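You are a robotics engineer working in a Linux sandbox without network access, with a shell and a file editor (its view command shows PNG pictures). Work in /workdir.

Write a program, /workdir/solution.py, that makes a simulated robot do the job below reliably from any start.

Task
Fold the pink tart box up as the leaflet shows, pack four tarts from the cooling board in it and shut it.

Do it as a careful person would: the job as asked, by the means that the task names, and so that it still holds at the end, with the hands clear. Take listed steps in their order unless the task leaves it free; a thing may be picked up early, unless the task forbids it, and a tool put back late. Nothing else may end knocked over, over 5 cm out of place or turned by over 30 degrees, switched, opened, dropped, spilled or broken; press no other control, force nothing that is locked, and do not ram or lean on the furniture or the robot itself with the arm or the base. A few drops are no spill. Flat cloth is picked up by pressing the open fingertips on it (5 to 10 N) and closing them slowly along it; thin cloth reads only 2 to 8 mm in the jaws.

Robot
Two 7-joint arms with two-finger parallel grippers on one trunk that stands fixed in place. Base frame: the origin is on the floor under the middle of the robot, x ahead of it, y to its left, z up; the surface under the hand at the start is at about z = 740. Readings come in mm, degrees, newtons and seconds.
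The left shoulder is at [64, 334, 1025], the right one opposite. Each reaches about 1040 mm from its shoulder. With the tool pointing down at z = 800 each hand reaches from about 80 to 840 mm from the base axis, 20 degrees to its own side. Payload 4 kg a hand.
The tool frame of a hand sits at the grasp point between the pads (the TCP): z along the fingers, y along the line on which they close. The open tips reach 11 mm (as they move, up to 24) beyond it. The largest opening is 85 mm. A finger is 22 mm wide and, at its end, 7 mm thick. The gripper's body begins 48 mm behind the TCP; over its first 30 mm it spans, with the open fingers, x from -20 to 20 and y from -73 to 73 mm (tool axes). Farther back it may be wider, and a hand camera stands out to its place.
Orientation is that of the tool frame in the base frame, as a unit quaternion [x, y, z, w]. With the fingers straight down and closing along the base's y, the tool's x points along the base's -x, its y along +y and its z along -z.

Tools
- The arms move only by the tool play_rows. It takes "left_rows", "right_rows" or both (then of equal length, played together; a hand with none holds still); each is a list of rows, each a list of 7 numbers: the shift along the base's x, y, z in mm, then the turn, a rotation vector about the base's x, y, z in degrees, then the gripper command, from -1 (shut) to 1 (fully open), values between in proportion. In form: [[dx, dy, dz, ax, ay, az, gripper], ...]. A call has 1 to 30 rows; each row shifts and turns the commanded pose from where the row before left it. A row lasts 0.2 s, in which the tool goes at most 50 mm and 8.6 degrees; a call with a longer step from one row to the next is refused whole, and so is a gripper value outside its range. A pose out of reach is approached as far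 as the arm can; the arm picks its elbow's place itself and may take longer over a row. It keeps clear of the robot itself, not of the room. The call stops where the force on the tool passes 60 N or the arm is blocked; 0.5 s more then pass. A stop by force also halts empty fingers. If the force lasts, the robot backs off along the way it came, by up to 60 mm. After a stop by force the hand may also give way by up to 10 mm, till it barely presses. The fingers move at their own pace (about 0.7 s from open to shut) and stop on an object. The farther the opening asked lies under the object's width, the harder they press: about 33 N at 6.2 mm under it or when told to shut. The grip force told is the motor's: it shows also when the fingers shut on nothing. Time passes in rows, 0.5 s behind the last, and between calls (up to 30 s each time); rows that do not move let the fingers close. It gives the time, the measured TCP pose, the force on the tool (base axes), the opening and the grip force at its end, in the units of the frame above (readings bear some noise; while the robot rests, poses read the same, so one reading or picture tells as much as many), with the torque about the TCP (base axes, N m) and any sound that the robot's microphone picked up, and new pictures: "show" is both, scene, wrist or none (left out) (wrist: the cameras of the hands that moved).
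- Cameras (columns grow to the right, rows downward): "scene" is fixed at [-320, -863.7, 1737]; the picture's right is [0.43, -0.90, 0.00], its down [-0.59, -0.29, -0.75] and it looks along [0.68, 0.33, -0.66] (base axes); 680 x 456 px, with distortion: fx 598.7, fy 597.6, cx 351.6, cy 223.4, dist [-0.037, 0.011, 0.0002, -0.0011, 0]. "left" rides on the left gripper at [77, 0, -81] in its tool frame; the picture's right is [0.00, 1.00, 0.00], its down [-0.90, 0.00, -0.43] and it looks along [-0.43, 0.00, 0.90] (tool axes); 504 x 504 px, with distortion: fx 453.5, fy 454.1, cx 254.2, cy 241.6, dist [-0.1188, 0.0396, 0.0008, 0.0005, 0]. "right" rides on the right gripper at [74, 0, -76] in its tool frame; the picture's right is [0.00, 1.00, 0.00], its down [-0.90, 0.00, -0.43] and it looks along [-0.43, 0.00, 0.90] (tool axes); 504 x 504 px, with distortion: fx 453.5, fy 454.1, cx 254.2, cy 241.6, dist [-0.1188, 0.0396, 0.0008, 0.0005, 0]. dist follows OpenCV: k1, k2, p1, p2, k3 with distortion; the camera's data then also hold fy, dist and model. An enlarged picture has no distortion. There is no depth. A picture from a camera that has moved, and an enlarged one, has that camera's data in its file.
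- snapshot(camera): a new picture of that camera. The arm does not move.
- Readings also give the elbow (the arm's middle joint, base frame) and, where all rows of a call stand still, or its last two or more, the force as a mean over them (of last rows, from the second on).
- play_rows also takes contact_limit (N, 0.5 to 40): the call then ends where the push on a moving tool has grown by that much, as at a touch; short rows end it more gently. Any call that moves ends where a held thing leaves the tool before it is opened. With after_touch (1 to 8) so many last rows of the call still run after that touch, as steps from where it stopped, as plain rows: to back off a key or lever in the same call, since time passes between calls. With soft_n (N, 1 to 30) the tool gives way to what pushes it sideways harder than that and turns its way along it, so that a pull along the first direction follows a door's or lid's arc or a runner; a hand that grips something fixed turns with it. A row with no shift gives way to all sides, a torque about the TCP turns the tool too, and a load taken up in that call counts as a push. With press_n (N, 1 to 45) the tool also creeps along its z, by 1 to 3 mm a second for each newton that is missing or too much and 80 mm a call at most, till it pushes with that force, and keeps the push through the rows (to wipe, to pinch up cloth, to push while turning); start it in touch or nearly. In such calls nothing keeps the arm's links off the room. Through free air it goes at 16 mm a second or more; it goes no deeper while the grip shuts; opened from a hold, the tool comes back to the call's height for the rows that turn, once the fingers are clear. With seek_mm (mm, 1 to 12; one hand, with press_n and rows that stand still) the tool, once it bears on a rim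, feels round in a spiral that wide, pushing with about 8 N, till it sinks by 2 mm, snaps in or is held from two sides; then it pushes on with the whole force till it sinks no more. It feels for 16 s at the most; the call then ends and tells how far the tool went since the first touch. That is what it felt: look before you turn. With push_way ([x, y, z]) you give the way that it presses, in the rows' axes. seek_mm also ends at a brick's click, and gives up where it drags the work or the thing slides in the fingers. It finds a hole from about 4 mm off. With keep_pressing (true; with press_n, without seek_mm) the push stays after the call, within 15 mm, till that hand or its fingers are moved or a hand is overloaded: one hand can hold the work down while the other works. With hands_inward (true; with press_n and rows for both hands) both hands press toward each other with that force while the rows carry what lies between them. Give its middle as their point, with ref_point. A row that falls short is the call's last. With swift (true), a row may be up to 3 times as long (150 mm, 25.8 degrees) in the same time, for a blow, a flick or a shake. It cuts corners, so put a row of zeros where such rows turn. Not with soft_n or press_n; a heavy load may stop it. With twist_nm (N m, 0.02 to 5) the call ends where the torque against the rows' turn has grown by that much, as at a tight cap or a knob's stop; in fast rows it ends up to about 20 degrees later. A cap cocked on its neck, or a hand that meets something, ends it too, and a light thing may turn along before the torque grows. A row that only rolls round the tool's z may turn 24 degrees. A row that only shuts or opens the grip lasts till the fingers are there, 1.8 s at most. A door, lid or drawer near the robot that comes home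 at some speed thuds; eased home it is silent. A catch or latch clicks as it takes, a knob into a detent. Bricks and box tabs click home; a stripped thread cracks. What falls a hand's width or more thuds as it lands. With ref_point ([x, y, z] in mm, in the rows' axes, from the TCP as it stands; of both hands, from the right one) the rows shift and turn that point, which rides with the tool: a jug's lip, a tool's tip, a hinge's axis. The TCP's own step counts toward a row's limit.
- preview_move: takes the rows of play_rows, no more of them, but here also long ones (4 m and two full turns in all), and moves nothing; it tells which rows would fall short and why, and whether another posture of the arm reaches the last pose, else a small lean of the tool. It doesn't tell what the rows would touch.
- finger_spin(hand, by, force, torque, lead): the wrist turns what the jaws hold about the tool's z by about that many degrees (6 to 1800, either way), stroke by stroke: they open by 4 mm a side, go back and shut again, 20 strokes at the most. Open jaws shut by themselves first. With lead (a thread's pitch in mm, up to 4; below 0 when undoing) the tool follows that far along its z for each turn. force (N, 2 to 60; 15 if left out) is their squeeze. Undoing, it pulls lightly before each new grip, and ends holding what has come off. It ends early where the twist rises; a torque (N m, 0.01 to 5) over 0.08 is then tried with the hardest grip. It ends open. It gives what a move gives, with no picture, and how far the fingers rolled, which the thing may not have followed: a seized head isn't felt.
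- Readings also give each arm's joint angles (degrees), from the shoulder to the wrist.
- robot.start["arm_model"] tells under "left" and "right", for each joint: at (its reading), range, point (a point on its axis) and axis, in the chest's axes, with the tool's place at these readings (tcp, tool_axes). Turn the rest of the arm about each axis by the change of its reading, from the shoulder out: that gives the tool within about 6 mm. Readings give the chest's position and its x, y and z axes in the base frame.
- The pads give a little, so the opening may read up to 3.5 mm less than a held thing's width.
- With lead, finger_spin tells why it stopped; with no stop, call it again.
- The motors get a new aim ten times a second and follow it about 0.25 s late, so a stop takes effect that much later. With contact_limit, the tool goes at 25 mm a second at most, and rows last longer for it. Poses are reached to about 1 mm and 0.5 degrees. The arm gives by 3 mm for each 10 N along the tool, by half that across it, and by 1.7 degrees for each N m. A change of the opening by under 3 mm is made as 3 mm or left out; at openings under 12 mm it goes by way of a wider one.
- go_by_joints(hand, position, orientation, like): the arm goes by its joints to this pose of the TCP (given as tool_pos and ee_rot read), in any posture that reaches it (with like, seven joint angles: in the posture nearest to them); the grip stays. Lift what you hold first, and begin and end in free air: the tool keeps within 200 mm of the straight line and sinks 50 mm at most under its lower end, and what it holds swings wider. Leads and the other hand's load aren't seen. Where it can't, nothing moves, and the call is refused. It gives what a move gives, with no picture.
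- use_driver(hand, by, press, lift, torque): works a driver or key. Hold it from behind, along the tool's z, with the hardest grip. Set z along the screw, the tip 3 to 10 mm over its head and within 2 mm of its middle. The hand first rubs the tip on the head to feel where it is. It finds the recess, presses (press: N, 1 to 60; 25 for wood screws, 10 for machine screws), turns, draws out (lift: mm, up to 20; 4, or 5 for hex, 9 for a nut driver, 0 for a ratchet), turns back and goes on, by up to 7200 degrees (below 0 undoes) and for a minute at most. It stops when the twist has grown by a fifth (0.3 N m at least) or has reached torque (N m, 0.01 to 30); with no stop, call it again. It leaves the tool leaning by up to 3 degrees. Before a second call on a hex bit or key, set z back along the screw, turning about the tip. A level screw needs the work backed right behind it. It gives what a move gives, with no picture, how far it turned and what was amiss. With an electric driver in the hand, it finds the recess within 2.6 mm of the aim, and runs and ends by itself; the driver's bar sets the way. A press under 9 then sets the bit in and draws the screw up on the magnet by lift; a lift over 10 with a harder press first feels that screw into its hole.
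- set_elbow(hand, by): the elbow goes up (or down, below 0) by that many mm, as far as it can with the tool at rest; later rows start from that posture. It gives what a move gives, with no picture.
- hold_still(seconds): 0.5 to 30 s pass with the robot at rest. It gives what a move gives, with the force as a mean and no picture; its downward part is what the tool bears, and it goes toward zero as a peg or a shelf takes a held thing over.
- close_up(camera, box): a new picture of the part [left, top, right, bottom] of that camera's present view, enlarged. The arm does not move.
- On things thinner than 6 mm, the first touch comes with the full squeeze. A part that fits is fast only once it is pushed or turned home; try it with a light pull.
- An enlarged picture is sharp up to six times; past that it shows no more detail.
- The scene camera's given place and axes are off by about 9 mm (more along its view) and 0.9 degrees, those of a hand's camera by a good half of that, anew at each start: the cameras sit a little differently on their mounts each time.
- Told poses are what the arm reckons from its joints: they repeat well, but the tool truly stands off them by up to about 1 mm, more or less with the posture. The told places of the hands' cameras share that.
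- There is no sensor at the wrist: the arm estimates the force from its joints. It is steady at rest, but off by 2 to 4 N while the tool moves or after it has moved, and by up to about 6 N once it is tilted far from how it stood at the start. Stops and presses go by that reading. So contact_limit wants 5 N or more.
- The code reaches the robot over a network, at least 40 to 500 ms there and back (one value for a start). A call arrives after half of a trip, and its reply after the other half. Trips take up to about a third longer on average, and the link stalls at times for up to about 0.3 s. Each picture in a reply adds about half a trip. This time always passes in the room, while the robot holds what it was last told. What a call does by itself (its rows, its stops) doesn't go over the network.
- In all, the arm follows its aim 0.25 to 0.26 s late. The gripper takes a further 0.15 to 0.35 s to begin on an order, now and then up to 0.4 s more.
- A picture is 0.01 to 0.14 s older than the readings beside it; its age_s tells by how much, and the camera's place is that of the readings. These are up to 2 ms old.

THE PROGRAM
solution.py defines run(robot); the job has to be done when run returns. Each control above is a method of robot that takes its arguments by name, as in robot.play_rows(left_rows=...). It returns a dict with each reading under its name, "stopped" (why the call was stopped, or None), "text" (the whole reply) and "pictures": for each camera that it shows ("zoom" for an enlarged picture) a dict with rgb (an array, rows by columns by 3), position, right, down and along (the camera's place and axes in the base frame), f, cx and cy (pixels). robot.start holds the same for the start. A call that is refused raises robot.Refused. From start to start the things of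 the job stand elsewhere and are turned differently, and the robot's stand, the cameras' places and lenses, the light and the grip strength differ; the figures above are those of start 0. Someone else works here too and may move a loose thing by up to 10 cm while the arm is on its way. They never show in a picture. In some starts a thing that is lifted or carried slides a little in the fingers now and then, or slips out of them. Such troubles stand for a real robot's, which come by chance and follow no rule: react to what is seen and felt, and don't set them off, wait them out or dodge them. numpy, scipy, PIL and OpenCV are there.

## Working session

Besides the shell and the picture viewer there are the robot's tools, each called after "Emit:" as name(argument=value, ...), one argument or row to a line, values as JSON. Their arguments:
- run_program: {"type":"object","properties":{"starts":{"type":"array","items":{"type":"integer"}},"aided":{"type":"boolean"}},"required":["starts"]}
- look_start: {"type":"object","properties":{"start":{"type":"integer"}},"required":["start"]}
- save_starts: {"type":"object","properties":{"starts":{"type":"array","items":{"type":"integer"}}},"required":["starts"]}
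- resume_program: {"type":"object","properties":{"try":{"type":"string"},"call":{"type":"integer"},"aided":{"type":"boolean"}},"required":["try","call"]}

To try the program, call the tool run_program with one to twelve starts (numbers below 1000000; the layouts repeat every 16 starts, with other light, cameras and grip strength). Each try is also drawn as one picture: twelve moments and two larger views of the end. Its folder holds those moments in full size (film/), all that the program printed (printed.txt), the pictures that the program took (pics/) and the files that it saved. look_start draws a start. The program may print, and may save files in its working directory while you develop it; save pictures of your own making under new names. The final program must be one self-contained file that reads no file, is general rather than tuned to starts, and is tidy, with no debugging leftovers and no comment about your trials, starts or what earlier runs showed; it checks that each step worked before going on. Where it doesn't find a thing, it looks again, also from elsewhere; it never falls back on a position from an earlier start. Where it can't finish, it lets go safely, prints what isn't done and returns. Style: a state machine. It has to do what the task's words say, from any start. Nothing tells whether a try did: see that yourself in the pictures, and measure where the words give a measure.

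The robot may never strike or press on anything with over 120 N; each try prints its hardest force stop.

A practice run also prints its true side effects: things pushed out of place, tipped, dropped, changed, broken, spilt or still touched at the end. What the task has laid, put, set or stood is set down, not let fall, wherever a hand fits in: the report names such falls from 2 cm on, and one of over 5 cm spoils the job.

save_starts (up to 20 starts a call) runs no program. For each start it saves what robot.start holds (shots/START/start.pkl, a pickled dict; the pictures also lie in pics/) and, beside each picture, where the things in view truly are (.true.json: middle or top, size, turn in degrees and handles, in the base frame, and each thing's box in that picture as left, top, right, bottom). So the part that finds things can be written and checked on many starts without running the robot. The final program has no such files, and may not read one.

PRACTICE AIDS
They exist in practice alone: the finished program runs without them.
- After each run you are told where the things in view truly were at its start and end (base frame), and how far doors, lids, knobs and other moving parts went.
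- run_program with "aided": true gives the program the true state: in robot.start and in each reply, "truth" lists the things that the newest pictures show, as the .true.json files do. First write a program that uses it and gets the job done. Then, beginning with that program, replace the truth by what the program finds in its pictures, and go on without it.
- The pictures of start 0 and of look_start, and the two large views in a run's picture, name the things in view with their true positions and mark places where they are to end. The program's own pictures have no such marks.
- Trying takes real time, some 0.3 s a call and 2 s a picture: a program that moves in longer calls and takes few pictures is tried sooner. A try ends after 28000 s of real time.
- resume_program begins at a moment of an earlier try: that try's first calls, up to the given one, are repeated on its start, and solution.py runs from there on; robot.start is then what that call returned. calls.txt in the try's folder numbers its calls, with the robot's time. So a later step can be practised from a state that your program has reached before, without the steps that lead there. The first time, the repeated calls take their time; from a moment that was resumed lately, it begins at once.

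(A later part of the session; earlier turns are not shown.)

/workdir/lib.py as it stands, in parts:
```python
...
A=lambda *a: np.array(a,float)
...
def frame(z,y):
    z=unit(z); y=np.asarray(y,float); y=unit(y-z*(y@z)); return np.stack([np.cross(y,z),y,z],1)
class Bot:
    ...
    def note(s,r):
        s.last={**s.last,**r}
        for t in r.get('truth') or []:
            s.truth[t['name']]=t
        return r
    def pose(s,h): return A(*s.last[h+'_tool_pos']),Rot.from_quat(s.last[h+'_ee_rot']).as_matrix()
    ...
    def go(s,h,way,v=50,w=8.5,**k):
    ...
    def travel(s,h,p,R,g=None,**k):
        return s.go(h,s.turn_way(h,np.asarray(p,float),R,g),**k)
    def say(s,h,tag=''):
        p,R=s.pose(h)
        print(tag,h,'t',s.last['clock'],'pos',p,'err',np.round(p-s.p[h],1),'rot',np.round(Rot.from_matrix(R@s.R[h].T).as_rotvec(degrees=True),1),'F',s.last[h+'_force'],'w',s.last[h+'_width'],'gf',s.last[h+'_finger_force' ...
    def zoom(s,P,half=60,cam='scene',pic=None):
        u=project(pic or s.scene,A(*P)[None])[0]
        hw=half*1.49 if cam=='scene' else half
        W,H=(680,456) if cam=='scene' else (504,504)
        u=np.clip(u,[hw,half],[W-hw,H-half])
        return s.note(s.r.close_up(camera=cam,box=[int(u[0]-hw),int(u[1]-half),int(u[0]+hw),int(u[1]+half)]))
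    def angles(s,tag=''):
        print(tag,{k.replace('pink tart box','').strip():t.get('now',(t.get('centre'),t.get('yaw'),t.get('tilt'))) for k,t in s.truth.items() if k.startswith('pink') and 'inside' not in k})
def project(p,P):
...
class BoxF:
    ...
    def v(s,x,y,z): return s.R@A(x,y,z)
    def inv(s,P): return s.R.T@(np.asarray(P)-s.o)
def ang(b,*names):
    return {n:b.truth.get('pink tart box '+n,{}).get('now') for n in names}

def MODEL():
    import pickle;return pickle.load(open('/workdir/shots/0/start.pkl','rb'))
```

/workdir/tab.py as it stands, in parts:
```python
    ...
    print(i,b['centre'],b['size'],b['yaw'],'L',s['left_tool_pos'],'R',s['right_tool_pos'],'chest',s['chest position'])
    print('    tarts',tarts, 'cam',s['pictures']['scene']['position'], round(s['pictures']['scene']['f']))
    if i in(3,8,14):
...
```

```bash
cd /workdir
head -8 runs/016_start4/calls.txt; cat > solution.py <<'E'
import os,sys
sys.path.insert(0,'/workdir')
from lib import *
np.set_printoptions(precision=1,suppress=True)
T=24.4
def run(robot):
    b=Bot(robot); b.note(robot.snapshot(camera='scene')); b.scene=b.last['pictures']['scene']
    def box(): t=b.truth['pink tart box'];return BoxF(t['centre'],t['yaw'])
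    B=box();h='left'
    z=B.v(-np.sin(np.radians(40)),0,-np.cos(np.radians(40)))
    R=frame(z,B.v(0,1,0))
    if R[2,0]<0: R=frame(z,B.v(0,-1,0))
    P=B(0,-35,3)-R@A(-11,0,T)
    b.travel(h,P+A(0,0,100),R,-1);b.go(h,[(P+A(0,0,2),R)])
    b.go(h,[(None,None)]*8,press_n=32,push_way=[0,0,-1],keep_pressing=True);b.say(h);print(b.last['left_joint angles'])
    B=box();h='right'
    R=frame([0,0,-1],B.v(0,1,0));print(B.R.T@R[:,0])
    def at(a,r,t=1.0):
        ar=np.radians(a);return B(-(76.3+r*np.cos(ar)+t*np.sin(ar)),45,1.5+r*np.sin(ar)-t*np.cos(ar))-R@A(-11,0,T)
    def rep(a): 
        p,Q=b.pose(h)
        print(a,B.inv(p+Q@A(-11,0,T)),B.R.T@b.last[h+'_force'],B.R.T@b.last['left_force'],B.inv(b.truth['pink tart box']['centre']),ang(b,'left side'))
    S=[(None,None)]*2
    b.travel(h,at(0,52)+A(0,0,50),R,-1);b.go(h,[(at(0,52),R)]+S,show='scene');rep('');print(b.last['right_joint angles'])
    for r in(40,34):
        b.go(h,[(at(0,r),R)]+S,v=3);rep(r)
    last=0
    for a in(5,10,20,30,45,60):
        b.go(h,[(at(x,34),R) for x in np.linspace(last,a,int(abs(a-last)/4)+2)[1:]]+S,v=6);rep(a);last=a
        if a in(20,): b.zoom(B(-70,0,20),100)
    b.go(h,[(at(60,55),R),(at(10,55),R)]+S);rep('off')
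    b.go(h,[(at(25,42,1.5),R),(at(45,38,1.5),R),(at(70,35,1.5),R),(at(90,35,1.5),R)]+S,v=6);rep(90)
    for a in(120,150):
        b.go(h,[(at(x,35,1.5),R) for x in (a-20,a-10,a)]+S,v=6);rep(a)
    b.zoom(B(-70,0,20),100)
    b.go(h,[(at(x,35,1.5),R) for x in (130,110,90,70,50)]+S,v=10);rep('off')
E
```

```text
1 6.7 s play_rows
2 9.5 s play_rows
3 10.5 s play_rows
4 15.4 s play_rows
5 17.0 s play_rows
6 18.8 s play_rows
7 23.2 s play_rows
8 25.2 s play_rows
```

Emit:
resume_program(
  try="016_start4",
  call=3,
  aided=true,
)

```text
start 4: the program ran to its end; ended at 53 s after 21 calls; force stops 0; side effects: tart box is still touched; picture: runs/017_start4/film.png
truly, at the start (base frame, mm): pink tart box middle [597.0, -400.0, 741.0], turned 146.0 degrees; tart middle [779.0, -252.0, 759.0], turned -81.0 degrees; pink tart box inside top [596.0, -401.0, 743.0], turned 146.0 degrees; tart middle [815.0, -327.0, 759.0], turned -44.0 degrees; tart middle [743.0, -177.0, 759.0], turned -118.0 degrees; tart middle [707.0, -102.0, 759.0], turned -155.0 degrees; pink tart box lid middle [484.0, -566.0, 741.0], turned to 0.0 degrees (shut 90.0, open 0.0); pink tart box left lid wing middle [556.0, -618.0, 741.0], turned to 0.0 degrees (shut 90.0, open 0.0); pink tart box lid flap middle [431.0, -643.0, 741.0], turned to 0.0 degrees (shut 90.0, open 0.0); pink tart box right lid wing middle [409.0, -519.0, 741.0], turned to 0.0 degrees (shut 90.0, open 0.0); pink tart box back wall middle [539.0, -485.0, 741.0], turned to -0.0 degrees (shut 90.0, open 0.0); pink tart box left back ear middle [621.0, -540.0, 741.0], turned to 0.0 degrees (shut 90.0, open 0.0); pink tart box right back ear middle [459.0, -430.0, 741.0], turned to 0.0 degrees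 (shut 90.0, open 0.0); crate end middle [287.0, -731.0, 810.0], turned -135.0 degrees; tart box leaflet middle [754.0, -706.0, 873.0], turned -119.0 degrees; pink tart box left side middle [679.0, -455.0, 741.0], turned to 0.0 degrees (shut 90.0, open 0.0)
truly, at the end (base frame, mm): pink tart box middle [600.0, -405.0, 741.0], turned 145.0 degrees; tart middle [779.0, -252.0, 759.0], turned -81.0 degrees; tart middle [815.0, -327.0, 759.0], turned -44.0 degrees; tart middle [743.0, -177.0, 759.0], turned -118.0 degrees; tart middle [707.0, -102.0, 759.0], turned -155.0 degrees; pink tart box left side middle [680.0, -461.0, 743.0], turned to 4.8 degrees (shut 90.0, open 0.0); pink tart box front wall middle [659.0, -320.0, 742.0], turned to 0.1 degrees (shut 90.0, open 0.0); pink tart box left back ear middle [621.0, -545.0, 744.0], turned to 1.1 degrees (shut 90.0, open 0.0); pink tart box wall top middle [673.0, -300.0, 742.0], turned to -0.0 degrees (shut 90.0, open 0.0); pink tart box right side middle [519.0, -349.0, 742.0], turned to 0.1 degrees (shut 90.0, open 0.0); pink tart box right front ear middle [580.0, -262.0, 742.0], turned to 0.0 degrees (shut 90.0, open 0.0); pink tart box inner wall middle [687.0, -280.0, 742.0], turned to -0.0 degrees (shut 90.0, open 0.0); pink tart box left front ear middle [740.0, -375.0, 743.0], turned to 0.0 degrees (shut 90.0, open 0.0); pink tart box back wall middle [540.0, -489.0, 741.0], turned to 0.1 degrees (shut 90.0, open 0.0); pink tart box right back ear middle [461.0, -433.0, 742.0], turned to 0.1 degrees (shut 90.0, open 0.0); pink tart box left lid wing middle [555.0, -623.0, 742.0], turned to 0.0 degrees (shut 90.0, open 0.0)
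truly, parts that move: pink tart box lid turns from 90 (shut) to 0 (open) degrees: 0 at the start, 0 to 0 on the way, 0 at the end; pink tart box left lid wing turns from 90 (shut) to 0 (open) degrees: 0 at the start, 0 to 0 on the way, 0 at the end; pink tart box lid flap turns from 90 (shut) to 0 (open) degrees: 0 at the start, 0 to 0 on the way, 0 at the end; pink tart box right lid wing turns from 90 (shut) to 0 (open) degrees: 0 at the start, 0 to 0 on the way, 0 at the end; pink tart box back wall turns from 90 (shut) to 0 (open) degrees: -0 at the start, -0 to 0.1 on the way, 0.1 at the end; pink tart box left back ear turns from 90 (shut) to 0 (open) degrees: 0 at the start, 0 to 1.2 on the way, 1.1 at the end; pink tart box right back ear turns from 90 (shut) to 0 (open) degrees: 0 at the start, 0 to 0.1 on the way, 0.1 at the end; pink tart box left side turns from 90 (shut) to 0 (open) degrees: 0 at the start, 0 to 20.5 on the way, 4.8 at the end
 left t 19.1 pos [ 612.9 -371.5  767.4] err [ 2.3 -4.6 -3.4] rot [-1.1 -1.2 -0.1] F [-6.2, 11.9, 30.3] w 0.0 gf 13.4
[66.8, 79.6, 40.2, 36.5, -30.7, 31.7, -16.3]
[-1.  0.  0.]
 [-129.5   44.8    0.4] [-1.6  1.5 -0.2] [ 8.7 -6.3 31.2] [-1.9  1.1  1. ] {'left side': 1.3}
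[-19.4, 63.8, -6.9, 52.6, 6.8, 63.9, -20.5]
40 [-120.9   45.1    1.5] [-7.4 -0.1 -0.7] [ 8.7 -6.3 31.2] [-1.9  1.1  1. ] {'left side': 2.9}
34 [-120.    46.1    3.2] [-15.1   1.1  -2.3] [ 9.5 -6.2 31.3] [-1.9  1.1  1. ] {'left side': 5.4}
5 [-119.4   46.5    5.8] [-12.9   1.7  -3.1] [ 9.7 -5.9 31.3] [-1.1  1.7  1. ] {'left side': 8.7}
10 [-118.7   46.8    8.2] [-13.8   0.7  -3.9] [ 9.6 -6.  31.3] [-1.1  1.7  1. ] {'left side': 11.6}
20 [-117.    47.1   14.1] [-12.6   0.9  -1.8] [ 9.8 -5.7 31.3] [-1.1  1.7  1. ] {'left side': 20.4}
30 [-107.    44.5   17.8] [-2.   0.1 -0.3] [ 8.9 -5.6 30.7] [-1.1  1.7  1. ] {'left side': 4.8}
45 [-102.1   44.6   24.6] [-2.2 -1.9 -0.6] [ 8.4 -5.4 30.7] [-1.1  1.7  1. ] {'left side': 4.8}
60 [-95.2  44.7  30.5] [-1.7  0.3 -1.9] [ 8.1 -5.4 30.6] [-1.1  1.7  1. ] {'left side': 4.8}
off [-131.4   44.9    9.8] [-1.2 -0.1 -0.4] [ 8.  -5.4 30.6] [-1.1  1.7  1. ] {'left side': 4.8}
90 [-79.1  45.   36.3] [-2.3  0.6 -1.4] [ 7.4 -5.2 30.3] [-2.5  1.9  1. ] {'left side': 4.8}
120 [-61.5  44.6  32.8] [-1.4  1.1 -1.2] [ 7.1 -5.2 30.1] [-2.5  1.9  1. ] {'left side': 4.8}
150 [-47.7  44.5  20.5] [-2.6  1.3  0.4] [ 6.6 -5.  30. ] [-2.5  1.9  1. ] {'left side': 4.8}
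off [-101.1   44.7   26.8] [-1.3 -0.3  1.3] [ 6.2 -5.  30.6] [-2.5  1.9  1. ] {'left side': 4.8}
```

```bash
cd /workdir && cat lib.py && cat solution.py && ls runs
```

```text
import numpy as np, cv2
from scipy.spatial.transform import Rotation as Rot
A=lambda *a: np.array(a,float)
def unit(v): v=np.asarray(v,float); return v/np.linalg.norm(v)
def rv(v): return Rot.from_rotvec(np.asarray(v,float),degrees=True).as_matrix()
def frame(z,y):
    z=unit(z); y=np.asarray(y,float); y=unit(y-z*(y@z)); return np.stack([np.cross(y,z),y,z],1)
class Bot:
    def __init__(s,robot):
        s.r=robot; s.last=robot.start; s.p={};s.R={};s.g={}
        s.truth={}
        s.chain={h:Chain(robot.start if 'arm_model' in robot.start else MODEL(),h) for h in('left','right')}
        s.note(robot.start)
        for h in('left','right'):
            s.sync(h); s.g[h]=float(np.clip(s.last[h+'_width']/42.5-1,-1,1))
    def note(s,r):
        s.last={**s.last,**r}
        for t in r.get('truth') or []:
            s.truth[t['name']]=t
        return r
    def pose(s,h): return A(*s.last[h+'_tool_pos']),Rot.from_quat(s.last[h+'_ee_rot']).as_matrix()
    def sync(s,h): s.p[h],s.R[h]=s.pose(h)
    def rows(s,h,way,v=50,w=8.5):
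        p,R,g=s.p[h],s.R[h],s.g[h];out=[]
        for q in way:
            p2=p if q[0] is None else np.asarray(q[0],float);R2=R if q[1] is None else q[1]
            if len(q)>2 and q[2] is not None: g=q[2]
            d=p2-p;r=Rot.from_matrix(R2@R.T).as_rotvec(degrees=True)
            n=max(1,int(np.ceil(max(np.linalg.norm(d)/(v-1e-3),np.linalg.norm(r)/w))))
            out+=[[*(d/n),*(r/n),g]]*n;p,R=p2,R2
        s.p[h],s.R[h],s.g[h]=p,R,g
        return [[float(x) for x in r] for r in out]
    def go(s,h,way,v=50,w=8.5,**k):
        rows=s.rows(h,way,v,w)
        show=k.pop('show',None)
        for i in range(0,len(rows),30):
            kk=dict(k)
            if show and i+30>=len(rows): kk['show']=show
            r=s.note(s.r.play_rows(**{h+'_rows':rows[i:i+30]},**kk))
            short=[f'{a}: {v}' for a,v in r.items() if 'reach' in a or 'short' in a]
            if short: print('SHORT',short,r[h+'_joint angles']); s.sync(h); break
            if r['stopped']:
                if 'as much as was asked' not in r['stopped']: print('STOP',h,r['stopped'])
                s.sync(h); break
        return r
    def turn_way(s,h,p,R,g=None):
        p0,R0=s.p[h],s.R[h];ch=s.chain[h]
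        ax=np.cross(R0[:,2],R[:,2]);n=np.linalg.norm(ax)
        swing=ax/n*np.degrees(np.arctan2(n,R0[:,2]@R[:,2])) if n>1e-6 else np.zeros(3)
        tw=Rot.from_matrix((rv(swing)@R0).T@R).as_rotvec(degrees=True)[2]
        best=None
        for t in (tw,tw-360*np.sign(tw)):
            n=int(max(abs(t)/8,np.linalg.norm(swing)/8,np.hypot(t,np.linalg.norm(swing))/8.3,np.linalg.norm(p-p0)/45))+1
            way=[(p0+(p-p0)*k/n,rv(swing*k/n)@R0@rv([0,0,t*k/n]),g) for k in range(1,n+1)]
            q=A(*s.last[h+'_joint angles']);lim=ch.lim[6].copy();ch.lim[6]=[-999,999]
            for P,Q,_ in way[::-3][::-1]: q,e=ch.ik(P,Q,q,8,free7=True)
            ch.lim[6]=lim
            cost=max(0,abs(q[6])-165)*10+abs(t)*0.1
            if best is None or cost<best[0]:best=(cost,way,q)
            if cost<18:break
        return best[1]
    def travel(s,h,p,R,g=None,**k):
        return s.go(h,s.turn_way(h,np.asarray(p,float),R,g),**k)
    def say(s,h,tag=''):
        p,R=s.pose(h)
        print(tag,h,'t',s.last['clock'],'pos',p,'err',np.round(p-s.p[h],1),'rot',np.round(Rot.from_matrix(R@s.R[h].T).as_rotvec(degrees=True),1),'F',s.last[h+'_force'],'w',s.last[h+'_width'],'gf',s.last[h+'_finger_force'])
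    def zoom(s,P,half=60,cam='scene',pic=None):
        u=project(pic or s.scene,A(*P)[None])[0]
        hw=half*1.49 if cam=='scene' else half
        W,H=(680,456) if cam=='scene' else (504,504)
        u=np.clip(u,[hw,half],[W-hw,H-half])
        return s.note(s.r.close_up(camera=cam,box=[int(u[0]-hw),int(u[1]-half),int(u[0]+hw),int(u[1]+half)]))
    def angles(s,tag=''):
        print(tag,{k.replace('pink tart box','').strip():t.get('now',(t.get('centre'),t.get('yaw'),t.get('tilt'))) for k,t in s.truth.items() if k.startswith('pink') and 'inside' not in k})
def project(p,P):
    P=np.asarray(P,float)-np.asarray(p['position'])
    z=P@np.asarray(p['along']);x=P@np.asarray(p['right'])/z;y=P@np.asarray(p['down'])/z
    k=p.get('dist')
    if k is not None:
        r2=x*x+y*y
        s=1+k[0]*r2+k[1]*r2**2+k[4]*r2**3
        x,y=x*s+2*k[2]*x*y+k[3]*(r2+2*x*x),y*s+k[2]*(r2+2*y*y)+2*k[3]*x*y
    return np.stack([p['f']*x+p['cx'],p.get('fy',p['f'])*y+p['cy']],-1)
class Chain:
    def __init__(s,start,h):
        m=start['arm_model'][h]; o=A(*start['chest position'])
        s.at=A(*m['at']);s.lim=np.array(m['range'],float);s.pt=np.array(m['point'])+o;s.ax=np.array([unit(a) for a in m['axis']])
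        s.tcp=A(*m['tcp'])+o;s.R=Rot.from_matrix(np.array(m['tool_axes']).T).as_matrix()
    def fk(s,q):
        Rs=Rot.from_rotvec(s.ax*np.radians(np.asarray(q)-s.at)[:,None]).as_matrix()
        R=np.eye(3);t=np.zeros(3);pts=[];axs=[]
        for i in range(7):
            pts.append(R@s.pt[i]+t);axs.append(R@s.ax[i])
            t=t+R@(s.pt[i]-Rs[i]@s.pt[i]);R=R@Rs[i]
        return R@s.tcp+t,R@s.R,np.array(pts),np.array(axs)
    def ik(s,p,R,q,it=60,free7=False):
        q=np.array(q,float)
        for _ in range(it):
            P,Q,pts,axs=s.fk(q)
            e=np.r_[(p-P)/300,Rot.from_matrix(R@Q.T).as_rotvec()]
            if np.linalg.norm(e)<1e-3:break
            J=np.vstack([np.cross(axs,P-pts).T/300,axs.T])
            W=A(1,1,0.1,1,1,1,10);d=np.degrees(W*(J.T@np.linalg.solve((J*W)@J.T+1e-3*np.eye(6),e)))
            q=np.clip(q+d*min(1,15/np.abs(d).max()),s.lim[:,0],s.lim[:,1])
        return q,np.linalg.norm(e)*300
def tiplen(w): return 11.2+np.sqrt(57.5**2-(37-(85.4-w)/2)**2)-44
def gw(w): return float(np.clip(w/42.6-1,-1,1))
class BoxF:
    def __init__(s,c,yaw):
        s.o=A(c[0],c[1],740);s.R=rv([0,0,yaw])
    def __call__(s,x,y,z): return s.o+s.R@A(x,y,z)
    def v(s,x,y,z): return s.R@A(x,y,z)
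    def inv(s,P): return s.R.T@(np.asarray(P)-s.o)
def ang(b,*names):
    return {n:b.truth.get('pink tart box '+n,{}).get('now') for n in names}

def MODEL():
    import pickle;return pickle.load(open('/workdir/shots/0/start.pkl','rb'))
import os,sys
sys.path.insert(0,'/workdir')
from lib import *
np.set_printoptions(precision=1,suppress=True)
T=24.4
def run(robot):
    b=Bot(robot); b.note(robot.snapshot(camera='scene')); b.scene=b.last['pictures']['scene']
    def box(): t=b.truth['pink tart box'];return BoxF(t['centre'],t['yaw'])
    B=box();h='left'
    z=B.v(-np.sin(np.radians(40)),0,-np.cos(np.radians(40)))
    R=frame(z,B.v(0,1,0))
    if R[2,0]<0: R=frame(z,B.v(0,-1,0))
    P=B(0,-35,3)-R@A(-11,0,T)
    b.travel(h,P+A(0,0,100),R,-1);b.go(h,[(P+A(0,0,2),R)])
    b.go(h,[(None,None)]*8,press_n=32,push_way=[0,0,-1],keep_pressing=True);b.say(h);print(b.last['left_joint angles'])
    B=box();h='right'
    R=frame([0,0,-1],B.v(0,1,0));print(B.R.T@R[:,0])
    def at(a,r,t=1.0):
        ar=np.radians(a);return B(-(76.3+r*np.cos(ar)+t*np.sin(ar)),45,1.5+r*np.sin(ar)-t*np.cos(ar))-R@A(-11,0,T)
    def rep(a): 
        p,Q=b.pose(h)
        print(a,B.inv(p+Q@A(-11,0,T)),B.R.T@b.last[h+'_force'],B.R.T@b.last['left_force'],B.inv(b.truth['pink tart box']['centre']),ang(b,'left side'))
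    S=[(None,None)]*2
    b.travel(h,at(0,52)+A(0,0,50),R,-1);b.go(h,[(at(0,52),R)]+S,show='scene');rep('');print(b.last['right_joint angles'])
    for r in(40,34):
        b.go(h,[(at(0,r),R)]+S,v=3);rep(r)
    last=0
    for a in(5,10,20,30,45,60):
        b.go(h,[(at(x,34),R) for x in np.linspace(last,a,int(abs(a-last)/4)+2)[1:]]+S,v=6);rep(a);last=a
        if a in(20,): b.zoom(B(-70,0,20),100)
    b.go(h,[(at(60,55),R),(at(10,55),R)]+S);rep('off')
    b.go(h,[(at(25,42,1.5),R),(at(45,38,1.5),R),(at(70,35,1.5),R),(at(90,35,1.5),R)]+S,v=6);rep(90)
    for a in(120,150):
        b.go(h,[(at(x,35,1.5),R) for x in (a-20,a-10,a)]+S,v=6);rep(a)
    b.zoom(B(-70,0,20),100)
    b.go(h,[(at(x,35,1.5),R) for x in (130,110,90,70,50)]+S,v=10);rep('off')
002_start8
003_start15
004_start15
005_start15
006_start4
007_start11
008_start15
009_start15
010_start15
011_start15
012_start15
013_start15
014_start15
015_start4
016_start4
017_start4
```

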